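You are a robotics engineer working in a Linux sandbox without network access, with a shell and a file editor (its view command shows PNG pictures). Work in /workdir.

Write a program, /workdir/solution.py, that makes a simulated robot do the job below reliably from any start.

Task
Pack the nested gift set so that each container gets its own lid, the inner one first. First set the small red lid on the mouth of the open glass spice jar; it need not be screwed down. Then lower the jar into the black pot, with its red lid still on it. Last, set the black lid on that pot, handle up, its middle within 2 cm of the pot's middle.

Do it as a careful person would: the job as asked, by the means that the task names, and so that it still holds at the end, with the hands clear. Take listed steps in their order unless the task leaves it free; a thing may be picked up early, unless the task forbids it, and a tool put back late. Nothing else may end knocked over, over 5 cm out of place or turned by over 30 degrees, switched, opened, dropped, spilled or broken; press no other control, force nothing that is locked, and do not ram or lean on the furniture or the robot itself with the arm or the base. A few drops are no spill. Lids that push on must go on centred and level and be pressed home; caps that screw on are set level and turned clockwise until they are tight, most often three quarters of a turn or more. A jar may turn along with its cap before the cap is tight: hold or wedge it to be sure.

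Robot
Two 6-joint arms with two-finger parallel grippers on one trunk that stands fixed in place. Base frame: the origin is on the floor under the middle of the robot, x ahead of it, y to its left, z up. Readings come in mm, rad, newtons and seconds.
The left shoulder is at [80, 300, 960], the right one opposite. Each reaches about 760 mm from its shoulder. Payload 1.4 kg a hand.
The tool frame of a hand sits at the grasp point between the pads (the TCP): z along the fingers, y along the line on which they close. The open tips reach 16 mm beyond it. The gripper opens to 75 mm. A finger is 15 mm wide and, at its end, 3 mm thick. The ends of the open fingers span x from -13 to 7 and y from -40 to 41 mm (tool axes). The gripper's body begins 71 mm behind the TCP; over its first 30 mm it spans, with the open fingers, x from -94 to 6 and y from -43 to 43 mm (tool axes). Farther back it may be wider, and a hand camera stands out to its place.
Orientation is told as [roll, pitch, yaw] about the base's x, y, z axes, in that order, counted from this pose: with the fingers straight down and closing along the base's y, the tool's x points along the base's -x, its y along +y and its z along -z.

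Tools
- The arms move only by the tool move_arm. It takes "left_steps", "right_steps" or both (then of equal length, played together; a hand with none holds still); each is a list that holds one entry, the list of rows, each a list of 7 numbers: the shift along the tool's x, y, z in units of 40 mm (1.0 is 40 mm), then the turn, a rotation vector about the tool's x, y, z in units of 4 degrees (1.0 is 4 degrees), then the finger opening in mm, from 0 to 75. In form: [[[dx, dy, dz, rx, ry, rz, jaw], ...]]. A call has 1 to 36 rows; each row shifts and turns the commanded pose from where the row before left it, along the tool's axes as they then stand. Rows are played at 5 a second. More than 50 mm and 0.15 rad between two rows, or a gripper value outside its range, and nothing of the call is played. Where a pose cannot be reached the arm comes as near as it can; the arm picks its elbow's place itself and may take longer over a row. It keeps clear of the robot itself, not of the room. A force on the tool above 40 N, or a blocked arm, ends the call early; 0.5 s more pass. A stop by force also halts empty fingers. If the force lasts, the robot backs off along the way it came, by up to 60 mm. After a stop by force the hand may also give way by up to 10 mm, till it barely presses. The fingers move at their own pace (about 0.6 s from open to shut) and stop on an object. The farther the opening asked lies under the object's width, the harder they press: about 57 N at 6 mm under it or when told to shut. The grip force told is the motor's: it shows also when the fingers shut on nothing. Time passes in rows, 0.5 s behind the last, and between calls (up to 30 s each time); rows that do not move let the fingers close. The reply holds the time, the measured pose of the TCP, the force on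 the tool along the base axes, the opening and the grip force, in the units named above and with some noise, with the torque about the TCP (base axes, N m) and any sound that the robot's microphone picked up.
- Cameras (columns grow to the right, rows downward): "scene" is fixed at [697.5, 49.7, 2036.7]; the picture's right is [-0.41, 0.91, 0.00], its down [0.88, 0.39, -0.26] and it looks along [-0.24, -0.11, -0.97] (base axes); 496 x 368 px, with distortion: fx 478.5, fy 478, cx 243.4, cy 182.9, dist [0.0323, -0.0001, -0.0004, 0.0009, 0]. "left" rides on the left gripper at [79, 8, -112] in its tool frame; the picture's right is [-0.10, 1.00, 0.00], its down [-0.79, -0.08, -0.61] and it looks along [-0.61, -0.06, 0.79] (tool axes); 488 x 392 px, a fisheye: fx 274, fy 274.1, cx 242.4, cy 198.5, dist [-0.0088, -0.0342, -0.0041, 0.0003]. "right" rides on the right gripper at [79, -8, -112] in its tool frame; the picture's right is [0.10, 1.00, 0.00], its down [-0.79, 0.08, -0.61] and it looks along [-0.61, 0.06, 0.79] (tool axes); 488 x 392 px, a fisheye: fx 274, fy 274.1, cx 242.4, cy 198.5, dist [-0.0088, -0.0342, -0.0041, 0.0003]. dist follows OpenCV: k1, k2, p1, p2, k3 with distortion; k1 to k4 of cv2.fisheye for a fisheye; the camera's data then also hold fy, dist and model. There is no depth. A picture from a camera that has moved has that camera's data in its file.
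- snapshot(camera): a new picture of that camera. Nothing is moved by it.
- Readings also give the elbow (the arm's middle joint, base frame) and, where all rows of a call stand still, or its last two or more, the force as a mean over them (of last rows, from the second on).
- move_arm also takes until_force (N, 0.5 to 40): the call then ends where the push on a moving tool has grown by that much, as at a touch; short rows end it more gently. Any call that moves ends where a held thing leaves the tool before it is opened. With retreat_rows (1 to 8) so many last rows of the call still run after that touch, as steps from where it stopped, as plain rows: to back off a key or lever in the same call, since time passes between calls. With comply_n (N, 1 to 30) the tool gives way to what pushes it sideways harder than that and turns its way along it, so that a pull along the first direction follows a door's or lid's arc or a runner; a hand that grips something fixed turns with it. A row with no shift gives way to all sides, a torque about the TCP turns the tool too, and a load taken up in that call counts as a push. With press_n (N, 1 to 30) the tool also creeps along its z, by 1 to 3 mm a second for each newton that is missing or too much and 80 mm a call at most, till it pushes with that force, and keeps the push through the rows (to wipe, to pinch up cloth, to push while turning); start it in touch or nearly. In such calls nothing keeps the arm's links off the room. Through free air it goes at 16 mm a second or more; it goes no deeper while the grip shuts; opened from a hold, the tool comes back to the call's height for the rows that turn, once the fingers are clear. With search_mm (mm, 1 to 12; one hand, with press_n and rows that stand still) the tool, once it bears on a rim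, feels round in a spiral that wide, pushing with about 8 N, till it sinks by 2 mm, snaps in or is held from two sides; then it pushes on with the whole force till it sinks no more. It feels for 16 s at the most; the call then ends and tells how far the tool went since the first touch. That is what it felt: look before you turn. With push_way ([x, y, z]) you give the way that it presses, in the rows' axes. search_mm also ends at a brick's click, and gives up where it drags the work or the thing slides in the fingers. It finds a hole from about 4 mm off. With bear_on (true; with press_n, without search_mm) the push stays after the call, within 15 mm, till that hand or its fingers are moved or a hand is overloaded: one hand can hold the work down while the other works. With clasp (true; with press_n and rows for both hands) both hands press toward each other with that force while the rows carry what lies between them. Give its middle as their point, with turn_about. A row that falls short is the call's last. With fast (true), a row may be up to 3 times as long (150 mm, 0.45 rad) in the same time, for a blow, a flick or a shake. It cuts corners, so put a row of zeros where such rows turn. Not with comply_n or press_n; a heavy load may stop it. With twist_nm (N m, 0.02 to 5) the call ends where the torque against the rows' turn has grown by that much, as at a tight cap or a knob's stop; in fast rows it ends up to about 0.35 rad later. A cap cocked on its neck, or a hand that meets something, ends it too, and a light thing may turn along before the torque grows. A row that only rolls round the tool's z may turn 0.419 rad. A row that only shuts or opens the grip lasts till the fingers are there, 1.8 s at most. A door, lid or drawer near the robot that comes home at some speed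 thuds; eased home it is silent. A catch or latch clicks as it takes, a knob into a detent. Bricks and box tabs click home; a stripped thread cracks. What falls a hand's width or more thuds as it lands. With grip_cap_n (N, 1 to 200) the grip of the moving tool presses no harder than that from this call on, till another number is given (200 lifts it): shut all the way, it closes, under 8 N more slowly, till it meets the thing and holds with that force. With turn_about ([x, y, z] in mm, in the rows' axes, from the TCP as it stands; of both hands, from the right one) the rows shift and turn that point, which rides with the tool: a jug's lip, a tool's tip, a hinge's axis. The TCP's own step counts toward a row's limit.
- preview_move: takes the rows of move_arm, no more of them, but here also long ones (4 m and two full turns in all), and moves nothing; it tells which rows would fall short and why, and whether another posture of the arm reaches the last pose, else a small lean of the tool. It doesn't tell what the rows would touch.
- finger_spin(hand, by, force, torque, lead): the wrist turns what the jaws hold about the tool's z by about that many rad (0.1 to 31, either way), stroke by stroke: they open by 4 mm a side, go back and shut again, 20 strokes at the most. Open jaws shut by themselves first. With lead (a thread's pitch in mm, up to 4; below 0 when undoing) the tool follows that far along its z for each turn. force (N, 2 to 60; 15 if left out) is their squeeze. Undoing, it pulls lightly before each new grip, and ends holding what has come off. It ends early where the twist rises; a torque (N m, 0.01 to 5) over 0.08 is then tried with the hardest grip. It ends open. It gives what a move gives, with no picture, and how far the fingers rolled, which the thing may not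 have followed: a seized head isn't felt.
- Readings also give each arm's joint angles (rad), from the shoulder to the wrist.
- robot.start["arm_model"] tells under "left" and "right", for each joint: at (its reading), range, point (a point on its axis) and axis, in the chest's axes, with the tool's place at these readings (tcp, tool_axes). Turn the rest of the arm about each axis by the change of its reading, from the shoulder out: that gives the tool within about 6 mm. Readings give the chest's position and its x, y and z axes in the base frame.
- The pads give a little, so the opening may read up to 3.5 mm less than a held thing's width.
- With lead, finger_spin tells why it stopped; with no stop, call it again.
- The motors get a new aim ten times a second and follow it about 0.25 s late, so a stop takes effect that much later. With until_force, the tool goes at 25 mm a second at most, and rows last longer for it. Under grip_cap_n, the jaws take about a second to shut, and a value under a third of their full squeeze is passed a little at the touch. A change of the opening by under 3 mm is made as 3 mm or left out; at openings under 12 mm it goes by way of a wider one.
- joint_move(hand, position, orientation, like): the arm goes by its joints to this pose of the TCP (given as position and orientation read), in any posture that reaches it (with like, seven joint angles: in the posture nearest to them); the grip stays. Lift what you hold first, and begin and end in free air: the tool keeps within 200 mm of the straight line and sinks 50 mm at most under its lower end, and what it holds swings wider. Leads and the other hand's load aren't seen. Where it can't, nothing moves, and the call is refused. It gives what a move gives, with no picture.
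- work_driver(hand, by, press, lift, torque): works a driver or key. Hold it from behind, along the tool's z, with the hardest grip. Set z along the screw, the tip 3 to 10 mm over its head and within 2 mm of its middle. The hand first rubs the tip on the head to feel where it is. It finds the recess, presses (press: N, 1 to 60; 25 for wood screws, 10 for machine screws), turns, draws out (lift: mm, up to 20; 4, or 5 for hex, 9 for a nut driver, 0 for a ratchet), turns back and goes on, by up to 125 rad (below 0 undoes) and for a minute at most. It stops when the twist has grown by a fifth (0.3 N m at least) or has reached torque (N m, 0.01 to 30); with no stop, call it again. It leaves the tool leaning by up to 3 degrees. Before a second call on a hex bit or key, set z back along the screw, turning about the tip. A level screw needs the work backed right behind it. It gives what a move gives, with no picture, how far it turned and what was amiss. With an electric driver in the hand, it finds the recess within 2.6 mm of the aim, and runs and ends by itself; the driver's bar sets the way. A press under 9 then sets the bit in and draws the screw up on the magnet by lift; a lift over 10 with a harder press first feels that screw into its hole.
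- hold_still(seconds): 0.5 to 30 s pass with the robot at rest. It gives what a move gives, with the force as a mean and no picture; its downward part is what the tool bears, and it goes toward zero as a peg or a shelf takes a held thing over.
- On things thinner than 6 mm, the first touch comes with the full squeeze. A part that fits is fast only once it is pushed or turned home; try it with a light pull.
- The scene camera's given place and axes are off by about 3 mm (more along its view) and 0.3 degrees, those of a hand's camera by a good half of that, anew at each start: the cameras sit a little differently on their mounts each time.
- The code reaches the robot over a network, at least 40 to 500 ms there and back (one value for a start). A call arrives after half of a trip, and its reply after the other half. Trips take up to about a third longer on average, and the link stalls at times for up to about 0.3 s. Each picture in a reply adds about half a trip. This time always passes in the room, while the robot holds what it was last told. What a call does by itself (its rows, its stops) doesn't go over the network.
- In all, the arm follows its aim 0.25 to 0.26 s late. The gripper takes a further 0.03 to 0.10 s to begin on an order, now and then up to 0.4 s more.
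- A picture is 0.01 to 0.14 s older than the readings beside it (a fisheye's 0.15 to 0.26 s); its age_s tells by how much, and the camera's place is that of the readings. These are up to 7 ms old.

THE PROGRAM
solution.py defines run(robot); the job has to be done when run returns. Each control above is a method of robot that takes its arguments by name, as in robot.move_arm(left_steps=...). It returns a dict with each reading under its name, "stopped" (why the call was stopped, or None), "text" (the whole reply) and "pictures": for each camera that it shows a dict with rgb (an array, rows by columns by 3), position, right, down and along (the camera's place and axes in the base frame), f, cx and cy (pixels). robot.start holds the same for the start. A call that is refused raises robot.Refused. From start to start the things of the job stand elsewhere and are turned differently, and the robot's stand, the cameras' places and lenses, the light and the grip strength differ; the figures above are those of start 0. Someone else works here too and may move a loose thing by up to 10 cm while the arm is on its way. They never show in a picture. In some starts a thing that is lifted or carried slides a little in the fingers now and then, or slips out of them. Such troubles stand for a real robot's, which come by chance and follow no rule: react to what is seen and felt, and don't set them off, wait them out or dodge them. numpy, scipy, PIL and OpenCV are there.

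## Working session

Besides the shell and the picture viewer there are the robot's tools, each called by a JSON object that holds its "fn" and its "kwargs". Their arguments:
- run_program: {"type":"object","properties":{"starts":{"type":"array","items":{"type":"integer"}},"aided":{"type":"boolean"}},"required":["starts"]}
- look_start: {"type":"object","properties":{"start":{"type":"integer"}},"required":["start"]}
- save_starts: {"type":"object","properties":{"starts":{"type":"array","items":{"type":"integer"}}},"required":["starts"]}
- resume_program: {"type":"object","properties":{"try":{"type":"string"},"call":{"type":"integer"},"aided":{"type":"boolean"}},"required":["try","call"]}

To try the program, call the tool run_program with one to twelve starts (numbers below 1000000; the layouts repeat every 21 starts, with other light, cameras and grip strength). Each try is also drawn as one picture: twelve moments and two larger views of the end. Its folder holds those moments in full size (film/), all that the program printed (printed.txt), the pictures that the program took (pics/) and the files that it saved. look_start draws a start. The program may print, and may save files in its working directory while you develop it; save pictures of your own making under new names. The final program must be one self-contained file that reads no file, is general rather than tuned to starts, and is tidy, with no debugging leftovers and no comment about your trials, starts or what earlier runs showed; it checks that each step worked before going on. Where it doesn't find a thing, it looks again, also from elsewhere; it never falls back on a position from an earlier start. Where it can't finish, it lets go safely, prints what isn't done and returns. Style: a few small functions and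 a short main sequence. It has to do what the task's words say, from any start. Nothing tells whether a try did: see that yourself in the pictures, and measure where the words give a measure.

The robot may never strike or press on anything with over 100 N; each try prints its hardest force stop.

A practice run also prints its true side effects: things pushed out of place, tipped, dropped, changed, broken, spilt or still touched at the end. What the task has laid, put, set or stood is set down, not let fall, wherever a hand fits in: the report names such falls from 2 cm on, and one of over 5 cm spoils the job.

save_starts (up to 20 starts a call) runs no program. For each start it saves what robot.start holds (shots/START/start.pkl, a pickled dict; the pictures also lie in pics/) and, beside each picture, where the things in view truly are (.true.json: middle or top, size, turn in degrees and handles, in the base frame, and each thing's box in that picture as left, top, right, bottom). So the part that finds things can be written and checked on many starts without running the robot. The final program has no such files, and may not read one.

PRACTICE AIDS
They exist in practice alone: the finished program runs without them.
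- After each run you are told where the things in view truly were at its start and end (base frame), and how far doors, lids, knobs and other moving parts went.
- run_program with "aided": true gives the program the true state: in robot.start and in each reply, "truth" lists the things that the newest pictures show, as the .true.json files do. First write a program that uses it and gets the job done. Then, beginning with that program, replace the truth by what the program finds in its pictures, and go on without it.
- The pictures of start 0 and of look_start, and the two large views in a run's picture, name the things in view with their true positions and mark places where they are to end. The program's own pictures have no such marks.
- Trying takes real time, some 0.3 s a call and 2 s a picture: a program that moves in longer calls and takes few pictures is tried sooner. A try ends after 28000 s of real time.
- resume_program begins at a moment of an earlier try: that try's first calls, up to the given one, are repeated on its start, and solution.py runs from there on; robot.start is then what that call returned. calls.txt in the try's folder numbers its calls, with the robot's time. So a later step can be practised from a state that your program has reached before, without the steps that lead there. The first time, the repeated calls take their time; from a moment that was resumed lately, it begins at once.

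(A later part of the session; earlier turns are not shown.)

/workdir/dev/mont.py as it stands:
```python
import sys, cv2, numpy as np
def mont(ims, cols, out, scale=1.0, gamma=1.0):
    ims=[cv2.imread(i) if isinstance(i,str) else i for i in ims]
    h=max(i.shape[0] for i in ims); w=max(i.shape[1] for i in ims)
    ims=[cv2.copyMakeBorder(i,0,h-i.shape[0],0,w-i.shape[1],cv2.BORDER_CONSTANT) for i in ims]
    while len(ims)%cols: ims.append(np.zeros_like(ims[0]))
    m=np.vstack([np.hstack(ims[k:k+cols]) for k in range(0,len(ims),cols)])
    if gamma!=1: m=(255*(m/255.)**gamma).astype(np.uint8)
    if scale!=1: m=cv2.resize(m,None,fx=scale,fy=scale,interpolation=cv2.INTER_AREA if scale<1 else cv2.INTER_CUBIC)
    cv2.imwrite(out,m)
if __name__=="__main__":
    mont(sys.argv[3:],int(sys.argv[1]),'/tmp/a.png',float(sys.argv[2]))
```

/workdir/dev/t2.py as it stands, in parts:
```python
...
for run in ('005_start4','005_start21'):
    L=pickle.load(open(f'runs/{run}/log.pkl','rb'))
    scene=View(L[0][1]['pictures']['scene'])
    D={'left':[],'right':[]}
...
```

View /tmp/a.png

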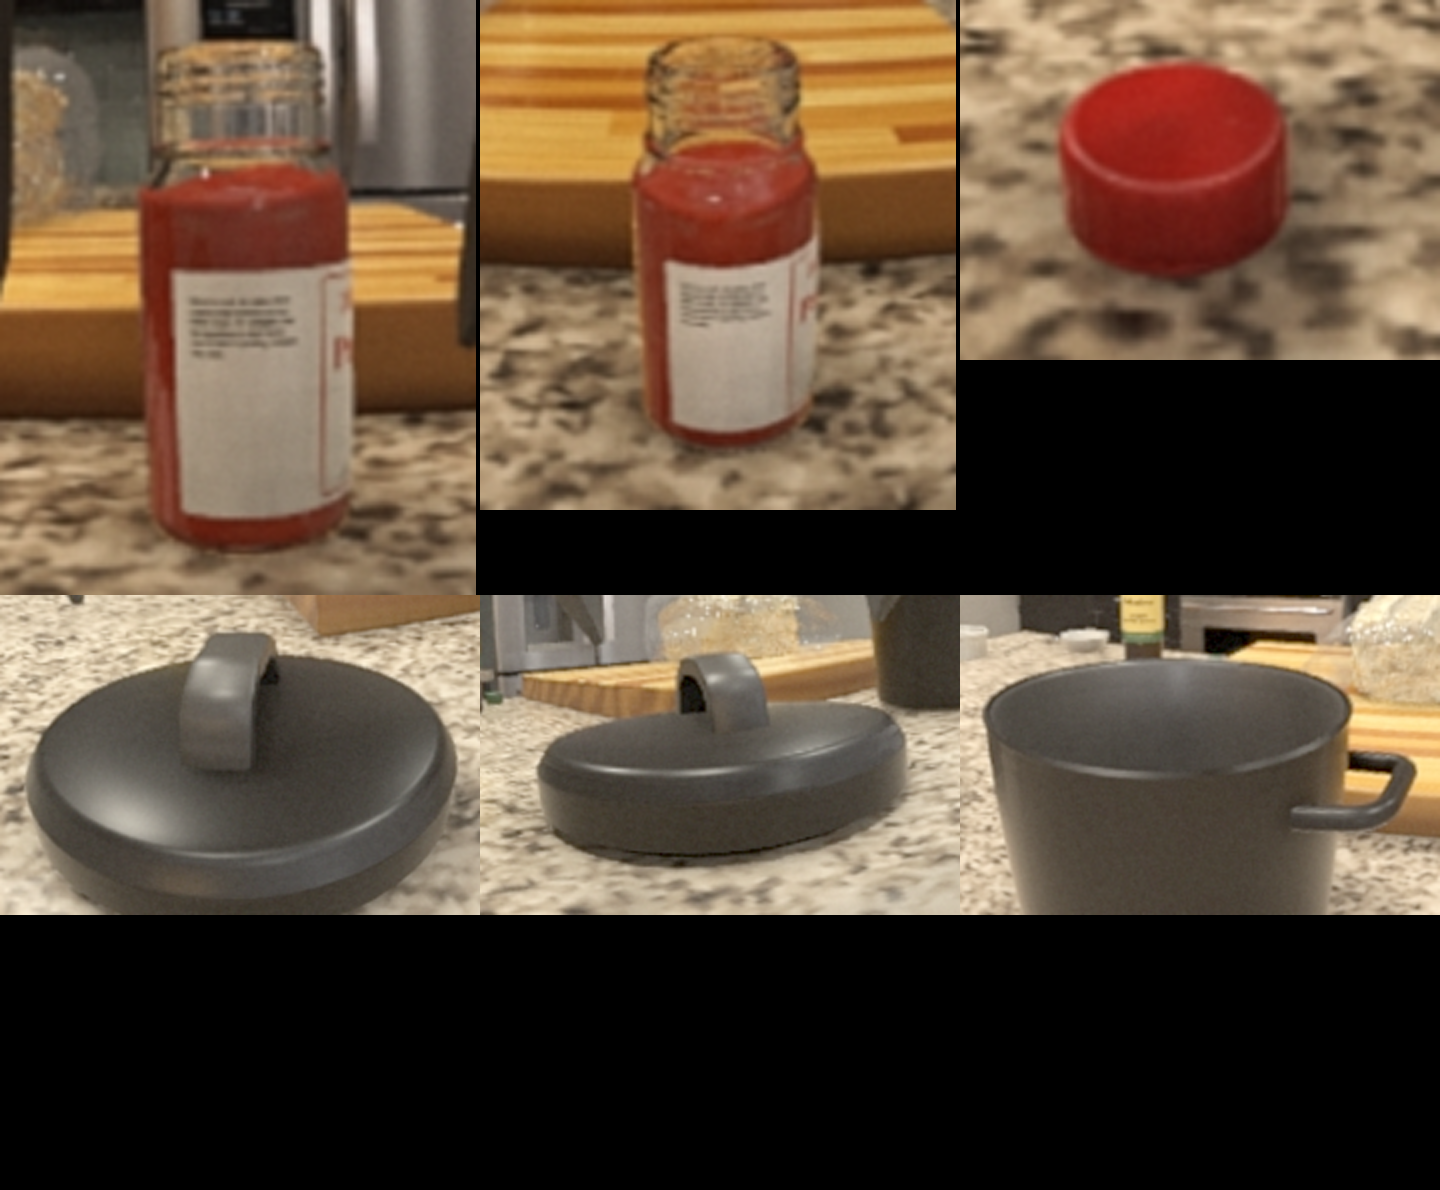

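```bash
cd /workdir; cat > dev/core.py <<'E'
import cv2
import numpy as np
from scipy.optimize import least_squares, minimize
from scipy.spatial.transform import Rotation as Rot

COUNTER = 914.0
UP = np.array([0.0, 0.0, 1.0])
FINGERS_DOWN = np.diag([-1.0, 1.0, -1.0])


def turn(vector):
    return cv2.Rodrigues(np.asarray(vector, float))[0]


def turn_between(start, end):
    return Rot.from_matrix(end @ start.T).as_rotvec()


def tool_axes(tilt, heading):
    """Fingers leaning forward by tilt, toward heading (degrees), and closing level."""
    return turn(UP * np.radians(heading)) @ turn([0, -np.radians(tilt), 0]) @ FINGERS_DOWN


def blur(image, sigma):
    return cv2.GaussianBlur(image, (0, 0), sigma)


def sample(image, px):
    px = np.asarray(px, np.float32)
    flat = px.reshape(-1, px.shape[-2], 2)
    return cv2.remap(image, flat, None, cv2.INTER_LINEAR, borderMode=cv2.BORDER_REPLICATE).reshape(px.shape[:-1])


class View:
    """A picture, its camera, and maps of what is red, dark and bare counter in it."""

    def __init__(self, picture):
        self.rgb = picture["rgb"].astype(np.float32)
        self.p = np.array(picture["position"], float)
        self.R = Rot.from_matrix(np.array([picture[k] for k in ("right", "down", "along")]).T).as_matrix()
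        self.f = np.array([picture["f"], picture.get("fy", picture["f"])])
        self.c = np.array([picture["cx"], picture["cy"]])
        self.k = np.array(picture.get("dist", np.zeros(5)), float)
        self.fisheye = picture.get("model") == "fisheye"
        self.size = np.array(self.rgb.shape[1::-1])
        grey = self.rgb.mean(2)
        smooth = blur(self.rgb, 2.5) + 4
        speckled = blur(np.abs(blur(grey, 0.8) - blur(grey, 2.5)), 4) / smooth.mean(2) > 0.035
        warm = np.log(smooth[..., 0] / smooth[..., 2])
        likely = speckled & (warm < 0.7) & (smooth.mean(2) > 70)
        self.stone = np.median(smooth[likely] if likely.any() else smooth.reshape(-1, 3), axis=0)
        rel = self.rgb / self.stone * [1.17, 1.0, 0.8]
        self.red = rel[..., 0] - 2 * rel[..., 1] + rel[..., 2]
        self.light = (self.rgb / self.stone).mean(2)
        level = blur(self.light, 2.5)
        other = (level < 0.5) | (np.abs(warm - np.log(self.stone[0] / self.stone[2])) > 0.3) | (blur(self.red, 1.5) > 0.2)
        other = cv2.morphologyEx(other.astype(np.uint8), cv2.MORPH_OPEN, np.ones((5, 5), np.uint8))
        self.bare = 1 - cv2.dilate(other, np.ones((7, 7), np.uint8)).astype(np.float32)

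    def bend(self, a):
        return a * np.polyval([*self.k[::-1], 1], a * a)

    def project(self, points, pose=None):
        p, R = pose or (self.p, self.R)
        q = (np.asarray(points, float) - p) @ R
        if self.fisheye:
            r = np.hypot(q[..., 0], q[..., 1]) + 1e-9
            a = np.arctan2(r, q[..., 2])
            uv = q[..., :2] * (np.where(a < 1.35, self.bend(a), a) / r)[..., None]
        else:
            uv = q[..., :2] / np.maximum(q[..., 2:], 1.0)
            r2 = np.minimum((uv**2).sum(-1, keepdims=True), 2.0)
            k1, k2, p1, p2, k3 = self.k
            uv = uv * (1 + r2 * (k1 + r2 * (k2 + r2 * k3)) + 2 * (uv @ [p2, p1])[..., None]) + r2 * [p2, p1]
        return uv * self.f + self.c

    def shows(self, px):
        inside = ((px > 1) & (px < self.size - 2)).all(-1)
        return inside & (np.linalg.norm(px - self.c, axis=-1) < 0.92 * self.f[0]) if self.fisheye else inside

    def rays(self, px):
        uv = (np.asarray(px, float) - self.c) / self.f
        r = np.linalg.norm(uv, axis=-1, keepdims=True) + 1e-9
        angles = np.linspace(0, 1.35, 200)
        a = np.interp(r, self.bend(angles), angles) if self.fisheye else np.arctan(r / (1 + self.k[0] * r * r))
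        return np.concatenate([uv * np.sin(a) / r, np.cos(a)], -1) @ self.R.T

    def on_plane(self, px, z):
        d = self.rays(px)
        return self.p + d * (z - self.p[2]) / np.minimum(d[..., 2:], -1e-3)


def speckle(light, bare, fine):
    g = np.log(np.maximum(light, 0) + 0.15)
    g = (blur(g, fine) - blur(g * bare, 4) / (blur(bare, 4) + 1e-3)) * bare
    return g / (np.sqrt(blur(g * g, 12)) + 0.02)


def counter_matches(view, scene, reach):
    """Spots of the counter's pattern, as the scene camera places them, and their pixels in a hand's view."""
    w, h = view.size // 2
    px = np.stack(np.meshgrid(np.arange(w), np.arange(h)), -1) * 2 + 0.5
    ground = view.on_plane(px, COUNTER)
    uv = scene.project(ground)
    known = (sample(scene.bare, uv) * scene.shows(uv) * (view.rays(px)[..., 2] < -0.2)).astype(np.float32)
    expected = speckle(sample(scene.light, uv), known, 0.7)
    seen = np.pad(speckle(sample(view.light, px), sample(view.bare, px), 1.0), reach)
    found = []
    for y in range(9, h - 9, 7):
        for x in range(14, w - 14, 10):
            patch = np.s_[y - 9:y + 10, x - 14:x + 15]
            if known[patch].mean() < 0.75:
                continue
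            window = seen[y - 9:y + 10 + 2 * reach, x - 14:x + 15 + 2 * reach]
            score = cv2.matchTemplate(window, expected[patch], cv2.TM_CCOEFF_NORMED)
            _, best, _, (i, j) = cv2.minMaxLoc(score)
            if best > 0.5 and 0 < min(i, j) and max(i, j) < 2 * reach:
                sides = np.array([[score[j, i - 1], score[j - 1, i]], [score[j, i + 1], score[j + 1, i]]])
                peak = [i, j] + 0.5 * (sides[0] - sides[1]) / (sides.sum(0) - 2 * best - 1e-6)
                found.append([*ground[y, x], *(px[y, x] + 2 * (peak - reach))])
    return np.reshape(found, (-1, 5))


def consensus(error, slope, spread, tolerance):
    """The largest set of matches that one plausible change of the parameters explains."""
    rng = np.random.default_rng(0)
    best = np.zeros(len(error), bool)
    for _ in range(300):
        pick = rng.choice(len(error), 3, replace=False)
        A = slope[pick].reshape(6, -1)
        change = spread @ A.T @ np.linalg.solve(A @ spread @ A.T + np.eye(6), -error[pick].ravel())
        agree = np.linalg.norm(error + slope @ change, axis=1) < tolerance
        if agree.sum() > best.sum():
            best = agree
    return best


class Hand:
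    """One arm. Its poses are true ones: the readings plus a bias that each look at the counter refines."""

    JOINTS = [0, 1, 3, 4, 5, 6]
    BIAS = np.array([0.015, 0.015, 0.02, 0.04, 0.04, 0.07, 5, 5, 5, 2, 2, 2])
    DRIFT = np.array([0.001, 0.001, 0.002, 0.004, 0.004, 0.004, 1, 1, 1, 0, 0, 0])

    def __init__(self, robot, side, scene):
        self.robot, self.side, self.scene = robot, side, scene
        model = robot.start["arm_model"][side]
        chest = np.array(robot.start["chest position"])
        self.home, self.limits, self.pivots, self.axes = (np.array(model[k])[self.JOINTS] for k in ("at", "range", "point", "axis"))
        self.pivots = self.pivots + chest
        self.tool = chest + model["tcp"], Rot.from_matrix(np.array(model["tool_axes"]).T).as_matrix()
        self.bias, self.spread = np.zeros(12), np.diag(self.BIAS**2)
        self.take(robot.start)
        self.command, self.jaw = self.read, 75.0
        camera = View(robot.start["pictures"][side])
        self.mount = (camera.p - self.read[0]) @ self.read[1], self.read[1].T @ camera.R

    def take(self, reply):
        self.reply = reply
        self.read = (np.array(reply[self.side + "_position"]),
                     Rot.from_euler("xyz", reply[self.side + "_orientation"]).as_matrix() @ FINGERS_DOWN)
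        self.joints = np.array(reply[self.side + "_joint angles"])[self.JOINTS]
        self.width = reply[self.side + "_gripper_width"]
        self.force = np.array(reply[self.side + "_contact_force"])

    def forward(self, joints):
        shift, R, pivots, axes = np.zeros(3), np.eye(3), [], []
        for angle, pivot, axis in zip(joints - self.home, self.pivots, self.axes):
            pivots.append(R @ pivot + shift)
            axes.append(R @ axis)
            R = R @ turn(axis * angle)
            shift = pivots[-1] - R @ pivot
        p = R @ self.tool[0] + shift
        return p, R @ self.tool[1], np.hstack([np.cross(axes, p - pivots), 200 * np.array(axes)]).T

    def inverse(self, p, R, margin=0.02):
        """The joint readings at which the tool truly has this pose, or None."""
        goal = p - self.bias[6:9] - R @ self.bias[9:]
        bearing = np.radians(self.bearing(p)) * self.axes[0][2]
        q = np.array([bearing, 0.7, 0.9, 0.8, np.pi / 2, 0.0])
        low, high = self.limits.T + [[margin], [-margin]]
        low[2] = 0.42 + 5 * margin
        for _ in range(25):
            at, axes, slope = self.forward(q + self.bias[:6])
            miss = np.r_[goal - at, 200 * turn_between(axes, R)]
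            if np.linalg.norm(miss) < 0.1:
                return q
            step = np.linalg.solve(slope.T @ slope + 20 * np.eye(6), slope.T @ miss)
            q = np.clip(q + np.clip(step, -0.4, 0.4), low, high)
        return None

    def bearing(self, p):
        return np.degrees(np.arctan2(p[1] - self.pivots[0][1], p[0] - self.pivots[0][0]))

    def pose(self, bias=None):
        bias = self.bias if bias is None else bias
        p0, R0, _ = self.forward(self.joints)
        p1, R1, _ = self.forward(self.joints + bias[:6])
        R = R1 @ R0.T @ self.read[1]
        return self.read[0] + p1 - p0 + bias[6:9] + R @ bias[9:], R

    def camera(self, bias=None):
        p, R = self.pose(bias)
        return p + R @ self.mount[0], R @ self.mount[1]

    def look(self):
        """A picture from the hand; matching the counter's pattern in it corrects the bias."""
        view = View(self.robot.snapshot(camera=self.side)["pictures"][self.side])
        return self.place(view)

    def place(self, view):
        before, spread = self.bias, self.spread + np.diag(self.DRIFT**2)
        weight = np.linalg.cholesky(np.linalg.inv(spread)).T
        view.matched = 0
        rough = spread[5, 5] > 0.02**2
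        for reach, tolerance in ((26, 4.0), (6, 2.0), (3, 1.3))[0 if rough else 1:]:
            view.p, view.R = self.camera()
            found = counter_matches(view, self.scene, reach)
            if len(found) < 12:
                break
            def error(bias):
                return view.project(found[:, :3], self.camera(bias)) - found[:, 3:]
            now = error(self.bias)
            slope = np.stack([(error(self.bias + d) - now) / d.sum() for d in np.diag(self.BIAS / 100)], -1)
            agree = consensus(now, slope, spread, tolerance)
            if agree.sum() < max(12, 0.3 * len(found)):
                break
            found = found[agree]
            fit = least_squares(lambda bias: np.r_[error(bias).ravel(), weight @ (bias - before)], self.bias, x_scale=self.BIAS)
            self.bias = fit.x
            view.matched = len(found) if reach == 3 else 0
        if view.matched:
            self.spread = np.linalg.inv(fit.jac.T @ fit.jac)
        else:
            self.bias, self.spread = before, spread
        view.p, view.R = self.camera()
        return view

    def play(self, poses, step=30.0, **options):
        """Command these poses (as read) in turn; True unless the arm was stopped."""
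        rows, (p0, R0) = [], self.command
        for p1, R1 in poses:
            spin = R0.T @ turn_between(R0, R1)
            n = int(max(np.linalg.norm(p1 - p0) / step, np.linalg.norm(spin) / min(0.12, step / 200))) + 1
            for i in range(n):
                shift = (p1 - p0) @ R0 @ turn(spin * i / n)
                rows.append([*(shift / n / 40).tolist(), *(np.degrees(spin) / n / 4).tolist(), float(self.jaw)])
            p0, R0 = p1, R1
        self.command = p0, R0
        for first in range(0, len(rows), 36):
            self.take(self.robot.move_arm(**{self.side + "_steps": [rows[first:first + 36]]}, **options))
            if self.reply["stopped"]:
                self.command = self.read
                return False
        return True

    def as_read(self, p, R):
        joints = self.inverse(p, R, 0.0)
        if joints is None:
            raise ValueError(f"out of reach {p}")
        return self.forward(joints)[:2]

    def move(self, *poses, **options):
        return self.play([self.as_read(*pose) for pose in poses], **options)

    def nudge(self, shift, spin=(0, 0, 0), **options):
        return self.play([(self.command[0] + shift, turn(spin) @ self.command[1])], **options)

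    def settle(self, p, R, within=1.5, tries=6):
        """Work off what friction and sag leave between the tool and this pose."""
        for _ in range(tries):
            at, axes = self.pose()
            miss, spin = p - at, turn_between(axes, R)
            if np.linalg.norm(miss) < within and np.linalg.norm(spin) < 0.02:
                break
            self.nudge(0.7 * miss, 0.5 * spin)
        return np.linalg.norm(p - self.pose()[0])

    def grip(self, jaw, **options):
        self.jaw = jaw
        self.play([self.command], **options)
        return self.width


def rings(profile, n=40):
    a = np.linspace(0, 2 * np.pi, n, endpoint=False)
    return np.concatenate([np.stack([r * np.cos(a), r * np.sin(a), h + 0 * a], 1) for r, h in profile])


def outline(view, body, at, R=np.eye(3), n=90):
    """Points of a convex body that lie on its outline in a view, with the outward normals in the picture."""
    q = at + body @ R.T - view.p
    ahead = q.mean(0) / np.linalg.norm(q.mean(0))
    side = np.cross(ahead, view.R[:, 1] + 0.01)
    flat = q @ np.array([side, np.cross(ahead, side)]).T / np.maximum(q @ ahead, 1)[:, None]
    hull = cv2.convexHull(flat.astype(np.float32), returnPoints=False)[:, 0]
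    hull = np.r_[hull, hull[0]]
    along = np.r_[0, np.cumsum(np.linalg.norm(np.diff(flat[hull], axis=0), axis=1))]
    spots = np.linspace(0, along[-1], n, endpoint=False)
    points = np.stack([np.interp(spots, along, body[hull, k]) for k in range(3)], 1)
    px = view.project(at + points @ R.T)
    normals = (np.roll(px, -1, 0) - np.roll(px, 1, 0)) @ [[0, -1], [1, 0]]
    normals /= np.linalg.norm(normals, axis=1, keepdims=True) + 1e-9
    return points, normals * np.sign(((px - px.mean(0)) * normals).sum())
E
cat > dev/fit.py <<'E'


RED_LID = rings([(19.5, 0), (19.5, 17), (18.5, 18)])
JAR = rings([(18.0, 2), (20.2, 4.5), (20.2, 72)])
POT = rings([(76, 0), (80, 5), (81, 138)])
BLACK_LID = rings([(82, 0), (82.5, 25), (77, 33), (40, 42), (0, 45)])


def fit_outline(view, image, contrast, body, place, x, spread, keep=None, reaches=(8, 4, 2.5, 2.5)):
    """Fit the parameters x of place(x) so that the body's outline lies where the image falls off.

    Returns x and the share of the outline that has such an edge."""
    x = start = np.array(x, float)
    for reach in reaches:
        at, R = place(x)
        points, normals = outline(view, body, at, R)
        if keep:
            points, normals = points[keep(points)], normals[keep(points)]
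        px = view.project(at + points @ R.T)
        steps = np.arange(-reach, reach + 0.01, 0.25)
        rays = px[:, None] + normals[:, None] * steps[:, None]
        fall = sample(image, rays - 1.5 * normals[:, None]) - sample(image, rays + 1.5 * normals[:, None])
        peak = np.maximum(fall - 0.7 * fall.max(1, keepdims=True), 0) + 1e-9
        edge = px + normals * (peak @ steps / peak.sum(1))[:, None]
        good = (fall.max(1) > contrast) & view.shows(px)
        if good.sum() < 8:
            return start, 0.0
        def miss(x):
            at, R = place(x)
            return ((view.project(at + points @ R.T) - edge) * normals).sum(1)
        x = least_squares(lambda x: np.r_[miss(x)[good], 0.3 * (x - start) / spread], x, loss="cauchy", f_scale=reach / 5).x
    view.dbg = edge[good], px
    return x, float((good & (np.abs(miss(x)) < 1.0)).mean())


def on_counter(x):
    return np.array([x[0], x[1], COUNTER]), np.eye(3)
E
cat > dev/replay.py <<'E'
import sys, pickle, time; sys.path.insert(0,'dev')
exec(open('dev/core.py').read()); exec(open('dev/fit.py').read())
from mont import mont
class Fake:
    def __init__(s,start): s.start=start
def replay(run):
    L=pickle.load(open(f'runs/{run}/log.pkl','rb'))
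    rb=Fake(L[0][1]); scene=View(rb.start['pictures']['scene'])
    H={s:Hand(rb,s,scene) for s in ('left','right')}
    for tag,rep in L[1:]:
        if not tag.startswith('snap'):
            for h in H.values(): h.take(rep)
            continue
        for cam,pic in rep['pictures'].items():
            if cam=='scene': continue
            h=H[cam]; p0,R0=h.pose(); t=time.time()
            v=h.place(View(pic)); p1,R1=h.pose()
            v.info=f"{run} {tag} {cam} n={v.matched} jump {(p1-p0).round(1)} {np.degrees(turn_between(R0,R1)).round(2)} {time.time()-t:.2f}s stone {v.stone.round()}"
            yield v,h,{t['name']:t for t in rep.get('truth',[])},scene
def draw(v,pts,col,im):
    for p in pts: cv2.circle(im,tuple(np.round((p+0.5)*2*16-8).astype(int)),12,col,-1,shift=4)
def big(v): return cv2.resize(v.rgb.astype(np.uint8)[...,::-1],None,fx=2,fy=2,interpolation=cv2.INTER_CUBIC)
E
cat > dev/t3.py <<'E'
exec(open('dev/replay.py').read())
ims=[]
for run in sys.argv[1:]:
  for v,h,T,scene in replay(run):
    o=v.info[len(run):]; im=big(v)
    for name,body,img,keep in (('lid',RED_LID,v.red,None),('paprika jar',JAR,v.red,lambda p:(p[:,2]<7)|((p[:,2]>55)&(p[:,2]<70))),('black pot',POT,-v.light,None),('black pot lid',BLACK_LID,-v.light,None)):
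        if name in T and np.linalg.norm(T[name]['centre']-v.p)<400:
            c=np.array(T[name]['centre'][:2]); v.dbg=None
            x,q=fit_outline(v,img,0.15,body,on_counter,c,10,keep)
            if q>0.3: o+=f" | {name[:3]+name[-1]} {(x-c).round(1)} {q:.2f}"
            if v.dbg: draw(v,v.dbg[0],(255,255,0),im); draw(v,v.dbg[1],(0,255,0),im)
    print(o); ims.append(im[:480,100:860])
mont([ims[i] for i in (1,3,5,7)],2,'/tmp/a.png')
E
python dev/t3.py 004_start0 005_start4 | sed 's/stone[^|]*//'
```

```text
 snap b right n=219 jump [-0.7 -9.7 -1. ] [ 4.39  1.28 -4.69] 0.39s | lidd [  3. -11.] 0.97
 snap c right n=243 jump [ 1.6 -0.6 -0.3] [ 0.07  0.13 -0.18] 0.29s | lidd [  2.8 -10.8] 0.92 | papr [  2.6 -11.2] 0.94 | blat [ 8.  -1.5] 0.32
 snap d right n=61 jump [0.8 5.8 0.2] [0.49 0.01 0.65] 0.16s | papr [  2.1 -11. ] 0.91
 snap f right n=117 jump [ 0.2 -0.2 -1.6] [-0.04  0.33 -0.13] 0.22s | papr [  3.  -10.1] 0.69
 snap g right n=70 jump [-0.4 -0.   1.4] [-0.06 -0.13  0.04] 0.22s | papr [  2.  -10.9] 0.91
 snap h right n=0 jump [0. 0. 0.] [0. 0. 0.] 0.14s 
 snap i left n=125 jump [-3.  -4.9  5.1] [-0.13 -1.34  0.26] 0.33s | blad [ 1.5 -7.9] 0.64
 snap j left n=56 jump [-0.3  0.9 -1.3] [0.09 0.1  0.09] 0.20s | blad [ 1.4 -8.5] 0.38
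 snap k left n=81 jump [-0.6 -1.3 -2.7] [-0.17  0.31 -0.09] 0.23s | blad [ 2.6 -7.6] 0.59
 snap  right n=253 jump [-3.4 -9.   0.1] [-1.86  0.4   1.9 ] 0.42s | lidd [ 0.8 -5.4] 0.94
 snap  right n=235 jump [-1.7  1.9  0.4] [0.16 0.07 0.46] 0.28s | lidd [ 0.6 -5.3] 0.92 | papr [ 1.8 -5.9] 0.88
 snap  right n=206 jump [ 1.3 -0.7 -0.8] [-0.07  0.05 -0.18] 0.23s | lidd [ 0.8 -5.4] 0.94 | papr [ 2.3 -5.7] 0.94
 snap  right n=149 jump [-0.1  1.9 -1.2] [0.26 0.18 0.08] 0.20s | lidd [ 0.6 -5.2] 1.00 | papr [ 2.  -5.5] 0.91
 snap  right n=81 jump [-0.3 -2.5 -0.3] [-0.24  0.13 -0.38] 0.17s | papr [ 1.4 -5.8] 0.88
 snap  right n=55 jump [1.4 2.1 0.9] [ 0.1  -0.25  0.36] 0.17s | papr [ 1.6 -5.4] 0.91
 snap  right n=103 jump [-0.7 -1.8  0.1] [-0.51 -0.06 -0.28] 0.18s | lidd [ 0.9 -5.3] 0.93 | blat [5.2 0.8] 0.59
 snap  right n=193 jump [ 0.6 -0.7  0.3] [ 0.44 -0.18 -0.06] 0.22s | lidd [ 0.8 -5.5] 0.98 | papr [ 1.8 -6. ] 0.97
 snap  right n=192 jump [-1.1  0.9 -0.3] [-0.15  0.13  0.24] 0.22s | lidd [ 0.8 -5.2] 0.92 | papr [ 2.3 -5.9] 0.81
 snap  right n=259 jump [-0.   1.2  0.5] [-0.03 -0.07 -0.11] 0.24s | lidd [ 0.8 -5.4] 0.94
 snap  left n=168 jump [-0.8 -3.1  7.2] [-0.28 -2.24 -1.64] 0.29s | blat [ 4.7 -9.2] 0.49 | blad [ 2.1 -3.7] 0.52
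 snap  left n=165 jump [-1.  -0.1 -0.5] [-0.01 -0.03  0.12] 0.21s | blad [ 3.2 -5.4] 0.51
 snap  left n=144 jump [ 0.9  1.8 -0.3] [-0.06  0.11  0.16] 0.21s | blat [  5.7 -10.2] 0.51 | blad [ 2.2 -3.6] 0.58
 snap  left n=57 jump [-1.3 -0.8 -0.6] [ 0.02  0.06 -0.22] 0.16s | blad [ 3.  -4.6] 0.57
 snap  left n=45 jump [-0.5  2.  -1.5] [0.12 0.17 0.28] 0.15s | blad [ 1.4 -2.9] 0.37
 snap  left n=35 jump [ 0.4 -1.2  1.2] [-0.1  -0.21 -0.23] 0.18s | blad [ 2.  -2.8] 0.43
 snap  left n=74 jump [0.9 0.6 1.3] [ 0.26 -0.2   0.22] 0.23s | blat [ 4.8 -7.9] 0.62 | blad [ 1.9 -4.2] 0.70
 snap  left n=117 jump [-0.9  0.5 -0.9] [-0.21  0.15 -0.1 ] 0.26s | blad [ 4.1 -4.5] 0.64
 snap  left n=123 jump [-0.1 -1.1  0.3] [ 0.02  0.04 -0.13] 0.23s | blad [ 3.3 -5.3] 0.51
 snap  left n=196 jump [ 0.4 -0.9  0.2] [-0.   -0.14  0.  ] 0.26s | blat [-1.1 -3.4] 0.31 | blad [ 2.7 -5.2] 0.49
```

View /tmp/a.png

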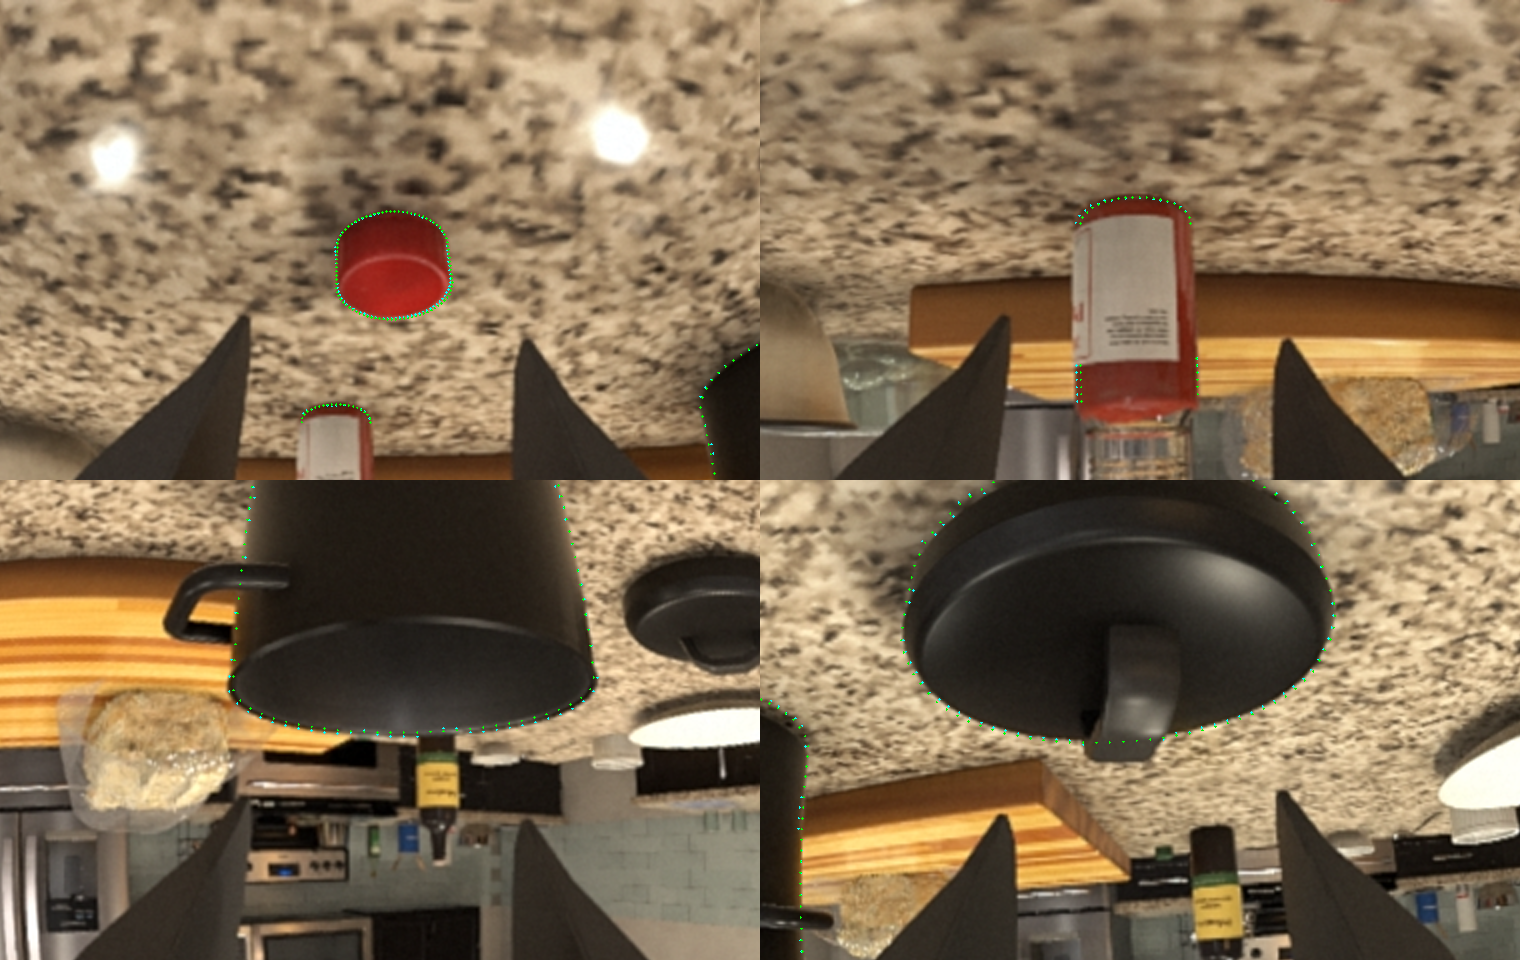

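```bash
cd /workdir; sed -i 's/JAR = rings(.*/JAR = rings([(19.0, 2), (21.0, 4.5), (21.0, 72)])/' dev/fit.py
cat > dev/rec.py <<'E'


import pickle, traceback
LOG, NOTES = [], []
np.set_printoptions(precision=1, suppress=True)
class Recorder:
    def __init__(self, robot):
        self._r = robot; self.start = robot.start; self.Refused = robot.Refused
        self.truth = {t["name"]: t for t in robot.start.get("truth", [])}
        LOG.append(("start", robot.start))
    def __getattr__(self, name):
        f = getattr(self._r, name)
        def call(**kw):
            rep = f(**kw)
            LOG.append(("snap" if name == "snapshot" else name, rep))
            self.truth.update({t["name"]: t for t in rep.get("truth", [])})
            if rep.get("stopped"): note("STOP", rep["stopped"])
            return rep
        return call
def note(*a):
    NOTES.append(f"[{len(LOG)-1}] " + " ".join(f"{x:.2f}" if isinstance(x, float) else str(x) for x in a))
_run = run
def run(robot):
    try:
        _run(Recorder(robot))
    except Exception:
        note(traceback.format_exc()); raise
    finally:
        pickle.dump(LOG, open("log.pkl", "wb"))
        open("notes.txt", "w").write("\n".join(NOTES) + "\n")
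E
cat > dev/e3.py <<'E'


def back(heading):
    return -np.array([np.cos(np.radians(heading)), np.sin(np.radians(heading)), 0])
def tr(robot, *names):
    for n in names: t = robot.truth[n]; note("  truth", n, t["centre"], "tilt", t["tilt"], t["foot_top_z"], "yaw", t["yaw"])
def rise(h):
    p, R = h.read
    p = np.array([280, np.sign(p[1]) * min(abs(p[1]), 400), 1060.])
    h.play([(np.array([280, h.read[0][1], max(h.read[0][2], 900)]), h.read[1]), (p, tool_axes(20, 0))])
    h.look()
JK = lambda p: (p[:, 2] < 7) | ((p[:, 2] > 55) & (p[:, 2] < 70))
def locate(robot, v, name, guess=None):
    c = robot.truth[name]["centre"][:2] if guess is None else guess[:2]
    body, img, keep = {"lid": (RED_LID, v.red, None), "paprika jar": (JAR, v.red, JK), "black pot": (POT, -v.light, None), "black pot lid": (BLACK_LID, -v.light, None)}[name]
    x, q = fit_outline(v, img, 0.15, body, on_counter, c, 10, keep, (14, 8, 4, 2.5, 2.5))
    note("locate", name, x, q, "n", v.matched)
    return np.r_[x, COUNTER]
def held_lid(h, v, guess):
    p, R = h.pose()
    place = lambda x: (p + R @ x[:3], R @ turn(x[3:]) @ guess[1])
    x, q = fit_outline(v, v.red, 0.15, RED_LID, place, np.r_[guess[0], 0, 0, 0], np.array([3, 1, 3, .05, .1, .05]))
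    note("held", x[:3], np.degrees(x[3:]), q)
    return x[:3], turn(x[3:]) @ guess[1]
def run(robot):
    scene = View(robot.start["pictures"]["scene"])
    h = Hand(robot, "right", scene)
    rise(h)
    lid = np.array(robot.truth["lid"]["centre"]); lid[2] = COUNTER
    hd = h.bearing(lid); R = tool_axes(37, hd)
    h.move((lid + back(hd) * 50 + UP * 120, tool_axes(28, hd)))
    v = h.look(); lid = locate(robot, v, "lid"); jar = locate(robot, v, "paprika jar"); 
    P = lid + back(hd) * 3 + UP * 20
    h.move((P - R[:, 2] * 35, R)); h.settle(P - R[:, 2] * 35, R)
    v = h.look(); lid = locate(robot, v, "lid", lid)
    P = lid + back(hd) * 3 + UP * 20
    h.move((P + UP * 4, R), step=12); note("settle", h.settle(P, R, 1.0))
    v = h.look(); lid = locate(robot, v, "lid", lid); note("tcp-lid", h.pose()[0] - lid)
    note("width", h.grip(0), h.reply["right_gripper_force"])
    v = h.look(); tr(robot, "lid")
    p, Rn = h.pose(); g = held_lid(h, v, ((lid - p) @ Rn, Rn.T))
    h.move((P + UP * 30, R), step=10)
    hd = h.bearing(jar); R = tool_axes(37, hd)
    h.move((jar + back(hd) * 60 + UP * 135, R), step=20)
    v = h.look(); tr(robot, "lid"); g = held_lid(h, v, g); jar = locate(robot, v, "paprika jar", jar)
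    for up in (108, 104):
        P = jar + UP * up - R @ g[0]
        h.move((P, R), step=10); note("settle", h.settle(P, R, 0.7, 8))
        v = h.look(); tr(robot, "lid", "paprika jar"); g = held_lid(h, v, g); jar = locate(robot, v, "paprika jar", jar)
        p, Rn = h.pose(); note("lid-jar", p + Rn @ g[0] - jar, "tilt", np.degrees((Rn @ g[1])[:2, 2]))
    P = jar + UP * 103 - R @ g[0]
    note("settle", h.settle(P, R, 0.6, 8))
    for k in range(11):
        p, Rn = h.pose(); miss = jar - (p + Rn @ g[0])
        h.nudge(np.array([0.5 * miss[0], 0.5 * miss[1], -2.5]))
        p, Rn = h.pose(); note("down", p + Rn @ g[0] - jar, h.force, "cmd-read", h.command[0] - h.read[0])
        if k % 3 == 1:
            v = h.look(); tr(robot, "lid", "paprika jar"); held_lid(h, v, g)
    h.grip(60)
    v = h.look(); tr(robot, "lid", "paprika jar")
    h.nudge(-R[:, 2] * 30 + back(hd) * 40)
    v = h.look(); tr(robot, "lid", "paprika jar")
E
cat dev/core.py dev/fit.py dev/e3.py dev/rec.py > solution.py
```

```text
(no output)
```

{"fn": "run_program", "kwargs": {"starts": [7], "aided": true}}

```text
start 7: the program ran to its end; ended at 55 s after 62 calls; force stops 0; side effects: none; picture: runs/006_start7/film.png
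truly, at the start (base frame, mm): lid middle [510.0, -220.0, 923.0], turned -90.0 degrees; paprika jar middle [586.0, -282.0, 964.0], turned -10.0 degrees; black pot middle [434.0, -29.0, 983.0], turned -113.0 degrees; black pot lid middle [564.0, 308.0, 949.0], turned 177.0 degrees
truly, at the end (base frame, mm): lid middle [586.0, -282.0, 1011.0], turned -100.0 degrees; paprika jar middle [586.0, -282.0, 964.0], turned -10.0 degrees; black pot middle [434.0, -29.0, 983.0], turned -113.0 degrees; black pot lid middle [564.0, 308.0, 949.0], turned 177.0 degrees; white enamel bowl middle [715.0, -475.0, 953.0], turned -90.0 degrees; lemon middle [690.0, -660.0, 942.0], turned -60.0 degrees
```

```bash
cd /workdir; d=$(ls -dt runs/*/ | head -1); cat $d/notes.txt; ls $d/pics/*.png | wc -l
```

```text
[4] locate lid [ 510.5 -212.2] 0.63 n 155
[4] locate paprika jar [ 585.3 -275.1] 0.88 n 155
[9] locate lid [ 510.8 -212. ] 0.53 n 216
[16] settle 1.23
[17] locate lid [ 510.9 -212.2] 0.56 n 243
[17] tcp-lid [-2.   1.  19.8]
[18] width 37.80 54.30
[19]   truth lid [509.0, -217.0, 923.0] tilt 0 [914.0, 932.0] yaw -90.00
[19] held [ 9.9  2.2 18.5] [-0.8  0.5 -1.6] 0.97
[22]   truth lid [525.0, -282.0, 1040.0] tilt 0 [1031.0, 1049.0] yaw -97.00
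[22] held [10.8  2.2 17. ] [-0.6  1.8 -0.6] 0.87
[22] locate paprika jar [ 585.5 -275. ] 0.62 n 108
[28] settle 0.50
[29]   truth lid [586.0, -282.0, 1031.0] tilt 0 [1022.0, 1040.0] yaw -97.00
[29]   truth paprika jar [586.0, -282.0, 964.0] tilt 0 [914.0, 1014.0] yaw -10.00
[29] held [ 9.8  2.2 18.3] [-0.1 -2.2 -0.4] 0.90
[29] locate paprika jar [ 585.  -274.7] 0.41 n 109
[29] lid-jar [  2.8  -0.2 107.4] tilt [0.4 0.2]
[38] settle 1.26
[39]   truth lid [582.0, -283.0, 1028.0] tilt 0 [1019.0, 1037.0] yaw -97.00
[39]   truth paprika jar [586.0, -282.0, 964.0] tilt 0 [914.0, 1014.0] yaw -10.00
[39] held [10.3  2.3 18.1] [-0.6  1.3  0.2] 0.99
[39] locate paprika jar [ 585.1 -274.4] 0.44 n 110
[39] lid-jar [ -1.4  -0.7 104.3] tilt [ 1.7 -0.1]
[43] settle 0.17
[44] down [ 3.1  0.3 99.1] [ 9.6 -0.4  6. ] cmd-read [-2.4  0.3 -3.4]
[45] down [ 3.8  0.5 98.8] [4.9 0.1 4.6] cmd-read [-4.5  0.  -5.6]
[46]   truth lid [588.0, -282.0, 1023.0] tilt 1 [1014.0, 1032.0] yaw -97.00
[46]   truth paprika jar [588.0, -282.0, 964.0] tilt 2 [914.0, 1015.0] yaw -10.00
[46] held [ 9.8  2.3 18.9] [-0.3 -1.4 -1.2] 0.96
[47] down [ 4.2  0.6 98.9] [11.3 -0.7  7.7] cmd-read [-6.3 -0.5 -7.9]
[48] down [ 2.6  0.  98.6] [6.3 0.  4.8] cmd-read [ -6.7  -0.2 -10.1]
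[49] down [ 3.   0.4 98.5] [5.5 0.1 4.6] cmd-read [ -8.2  -0.6 -12.5]
[50]   truth lid [586.0, -282.0, 1022.0] tilt 2 [1013.0, 1032.0] yaw -97.00
[50]   truth paprika jar [587.0, -282.0, 964.0] tilt 1 [914.0, 1015.0] yaw -10.00
[50] held [10.3  2.3 18. ] [ 0.  -0.1 -0.4] 0.99
[51] down [ 2.4 -0.  98.5] [6.4 0.  5.7] cmd-read [ -9.1  -0.4 -14.8]
[52] down [ 1.4 -0.3 97.9] [-0.2  0.9  1.7] cmd-read [ -9.2  -0.  -16.7]
[53] down [ 3.7  0.5 98. ] [5.5 0.2 5.5] cmd-read [-12.   -0.7 -19.3]
[54]   truth lid [587.0, -282.0, 1022.0] tilt 4 [1012.0, 1032.0] yaw -97.00
[54]   truth paprika jar [587.0, -282.0, 964.0] tilt 2 [914.0, 1015.0] yaw -10.00
[54] held [ 9.9  2.3 17.5] [ 0.4 -1.7  0.3] 0.80
[55] down [ 2.9  0.  97.9] [ 0.8 -0.1  4.9] cmd-read [-12.8  -0.5 -21.4]
[56] down [ 2.7 -0.3 97.9] [5.8 0.  7.7] cmd-read [-14.   -0.2 -23.9]
[57] down [ 2.  -0.3 97.4] [7.5 0.1 8.8] cmd-read [-14.5  -0.1 -25.9]
[58]   truth lid [586.0, -282.0, 1022.0] tilt 5 [1010.0, 1033.0] yaw -97.00
[58]   truth paprika jar [587.0, -282.0, 964.0] tilt 1 [914.0, 1015.0] yaw -10.00
[58] held [10.2  2.3 18. ] [ 0.2  0.1 -0.2] 0.97
[60]   truth lid [586.0, -282.0, 1011.0] tilt 0 [1002.0, 1020.0] yaw -100.00
[60]   truth paprika jar [586.0, -282.0, 964.0] tilt 0 [914.0, 1014.0] yaw -10.00
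[62]   truth lid [586.0, -282.0, 1011.0] tilt 0 [1002.0, 1020.0] yaw -100.00
[62]   truth paprika jar [586.0, -282.0, 964.0] tilt 0 [914.0, 1014.0] yaw -10.00
17
```

```bash
cd /workdir; cat > dev/e4.py <<'E'


def back(heading):
    return -np.array([np.cos(np.radians(heading)), np.sin(np.radians(heading)), 0])
def rise(h):
    p, R = h.read
    p = np.array([280, np.sign(p[1]) * min(abs(p[1]), 400), 1060.])
    h.play([(np.array([280, h.read[0][1], max(h.read[0][2], 900)]), h.read[1]), (p, tool_axes(20, 0))])
def run(robot):
    scene = View(robot.start["pictures"]["scene"])
    h = Hand(robot, "right", scene)
    rise(h)
    rng = np.random.default_rng(0)
    R = tool_axes(35, 0); P = np.array([540, -300, 1040.])
    h.play([(P, R)])
    err = lambda P=P: h.read[0] - P
    for name, off, step in (("up20 s2", [0, 0, 20], 2), ("up20 s1", [0, 0, 20], 1), ("up10 s.5", [0, 0, 10], .5), ("up20 s4", [0, 0, 20], 4), ("backup s1", [-12, 0, 12], 1)):
        out = []
        for k in range(4):
            h.play([(P + off + rng.normal(0, 8, 3) + [0, 0, 10], R), (P + off, R)], step=15)
            h.play([(P, R)], step=step); out.append(err())
        note(name, *out)
    for name, tiny in (("still10", 0), ("tiny.05", 0.05), ("tiny.3", 0.3)):
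        for k in range(3):
            h.play([(P + rng.normal(0, 20, 3), R), (P, R)], step=25); out = [err()]
            for j in range(3):
                h.play([(P + UP * tiny * (i % 2), R) for i in range(1, 11)]); out.append(err())
            note(name, *out)
    for k in range(3):
        h.play([(P + rng.normal(0, 8, 3) + UP * 40, R), (P + UP * 30, R)], step=15); out = []
        for z in range(27, -10, -3):
            h.play([(P + UP * z, R)], step=1.01); out.append(err(P + UP * z))
        note("steps", *out)
E
cat dev/core.py dev/fit.py dev/e4.py dev/rec.py > solution.py
```

```text
(no output)
```

{"fn": "run_program", "kwargs": {"starts": [13], "aided": true}}

```text
start 13: the program ran to its end; ended at 244 s after 120 calls; force stops 0; side effects: none; picture: runs/007_start13/film.png
truly, at the start (base frame, mm): lid middle [510.0, -270.0, 923.0], turned -90.0 degrees; paprika jar middle [693.0, -126.0, 964.0], turned -176.0 degrees; black pot middle [448.0, -115.0, 983.0], turned -64.0 degrees; black pot lid middle [507.0, 226.0, 949.0], turned 161.0 degrees
truly, at the end (base frame, mm): lid middle [510.0, -270.0, 923.0], turned -90.0 degrees; paprika jar middle [693.0, -126.0, 964.0], turned -176.0 degrees; black pot middle [448.0, -115.0, 983.0], turned -64.0 degrees; black pot lid middle [507.0, 226.0, 949.0], turned 161.0 degrees; white enamel bowl middle [715.0, -525.0, 953.0], turned -90.0 degrees; lemon middle [690.0, -710.0, 942.0], turned -60.0 degrees
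```

```bash
cd /workdir; d=$(ls -dt runs/*/ | head -1); cat $d/notes.txt
```

```text
[10] up20 s2 [ 0.8 -0.8 -4.5] [ 2.5 -0.9 -5.5] [ 2.1  1.1 -3.5] [ 2.3 -1.7 -3.6]
[18] up20 s1 [ 3.1 -1.2 -2.7] [ 4.4 -0.9 -4.9] [ 5.4  1.  -3.4] [ 6.1 -0.7 -3.3]
[26] up10 s.5 [ 6.5 -0.3 -4.4] [ 5.9 -0.5 -2.6] [ 5.5  0.1 -3.4] [ 5.1  0.1 -5.1]
[34] up20 s4 [ 5.2  0.  -5.1] [ 5.  -1.1 -4.7] [ 4.9  1.9 -5.3] [ 4.8  1.2 -4.2]
[42] backup s1 [0.7 0.9 2.5] [1.9 0.9 3. ] [2.1 0.9 2.8] [3.2 0.  2. ]
[46] still10 [ 6.3 -0.4  0.3] [ 6.2 -0.2  0.2] [ 6.2 -0.1  0.2] [6.2 0.  0.2]
[50] still10 [5.4 2.  4.4] [5.5 2.  4.5] [5.6 2.  4.5] [5.7 1.9 4.5]
[54] still10 [ 7.9  0.8 -4.1] [ 7.8  0.5 -4.3] [ 7.8  0.5 -4.3] [ 7.7  0.5 -4.3]
[58] tiny.05 [5.3 0.4 2.6] [5.5 0.6 2.7] [5.6 0.6 2.8] [5.7 0.6 2.9]
[62] tiny.05 [ 8.6 -0.6 -4.4] [ 8.5 -0.5 -4.6] [ 8.4 -0.4 -4.6] [ 8.3 -0.3 -4.6]
[66] tiny.05 [ 3.6 -0.7  1.6] [ 3.7 -0.6  1.8] [ 3.8 -0.5  1.9] [ 3.9 -0.5  2. ]
[70] tiny.3 [ 6.7  0.9 -0.7] [ 6.6  0.6 -0.8] [ 6.6  0.6 -0.9] [ 6.5  0.6 -0.9]
[74] tiny.3 [ 6.4 -1.3  4.1] [ 6.5 -1.2  4.3] [ 6.5 -0.9  3.5] [ 6.6 -0.8  3.5]
[78] tiny.3 [5.3 1.5 3.8] [5.4 1.4 3.9] [5.6 1.1 3.2] [5.7 1.1 3.3]
[92] steps [ 6.9 -1.1 -4.2] [ 7.  -0.7 -5.1] [ 7.  -0.8 -4.7] [ 7.2 -0.8 -4.7] [ 7.5 -0.6 -4.4] [ 7.  -0.4 -4.8] [ 7.  -0.4 -4.4] [ 6.2 -0.7 -4.7] [ 6.2 -0.4 -4.5] [ 6.7 -0.3 -4.9] [ 6.7 -0.4 -4. ] [ 6.2 -0.1 -4.4] [ 6.2 -0.5 -3.6]
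[106] steps [4.9 1.3 2.9] [ 4.9  1.5 -2. ] [ 5.2  1.2 -4.4] [ 5.6  1.5 -3.9] [ 5.5  1.1 -4.5] [ 5.5  1.4 -4.5] [ 5.5  1.  -3.4] [ 5.2  1.2 -3.5] [ 5.   1.1 -3.7] [ 5.2  0.8 -2.9] [ 5.   1.5 -3.5] [ 5.2  1.  -4.2] [ 4.6  1.1 -3.8]
[120] steps [ 4.8  1.2 -3. ] [ 5.1  1.2 -5.2] [ 4.8  1.4 -4.3] [ 4.3  1.  -3.5] [ 4.7  1.  -3.8] [ 3.8  1.1 -4.7] [ 3.7  0.8 -4.8] [ 4.7  0.9 -3.4] [ 4.3  0.6 -4.1] [ 3.2  0.8 -4.2] [ 3.5  1.4 -3.7] [ 3.4  0.7 -4.3] [ 2.9  0.8 -4.2]
```

```bash
cd /workdir; python - <<'E'
s=open('dev/e4.py').read()
s=s[:s.index('    R = tool_axes(35, 0)')]+'''
    for P, tilt in (([500, -300, 1040.], 28), ([540, -320, 1040.], 35)):
      R = tool_axes(tilt, 0); P = np.array(P)
      q0, q1 = h.inverse(P, R), h.inverse(P - UP * 10, R); q2 = h.inverse(P + [10, 0, 0], R); note("dq down", (q1 - q0) * 1000, "fwd", (q2 - q0) * 1000)
      for gain, step in ((0.6, 1.01), (0.6, 5), (0.3, 1.01)):
        for k in range(2):
            h.play([(P + rng.normal(0, 8, 3) + UP * 30 - [30, 0, 0], R), (P + UP * 24, R)], step=15); out = []
            for z in range(12):
                e = h.read[0] - P
                h.nudge(np.array([-gain * e[0], -gain * e[1], -2.]), step=step); out.append(h.read[0] - P)
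            out = np.array(out); note(gain, step, "x", out[:, 0], "\\n        y", out[:, 1], "\\n        z", out[:, 2], h.command[0] - h.read[0])
'''
open('dev/e5.py','w').write(s)
E
sed -i 's/np.set_printoptions(precision=1, suppress=True)/np.set_printoptions(precision=1, suppress=True, linewidth=200)/' dev/rec.py
cat dev/core.py dev/fit.py dev/e5.py dev/rec.py > solution.py
```

```text
(no output)
```

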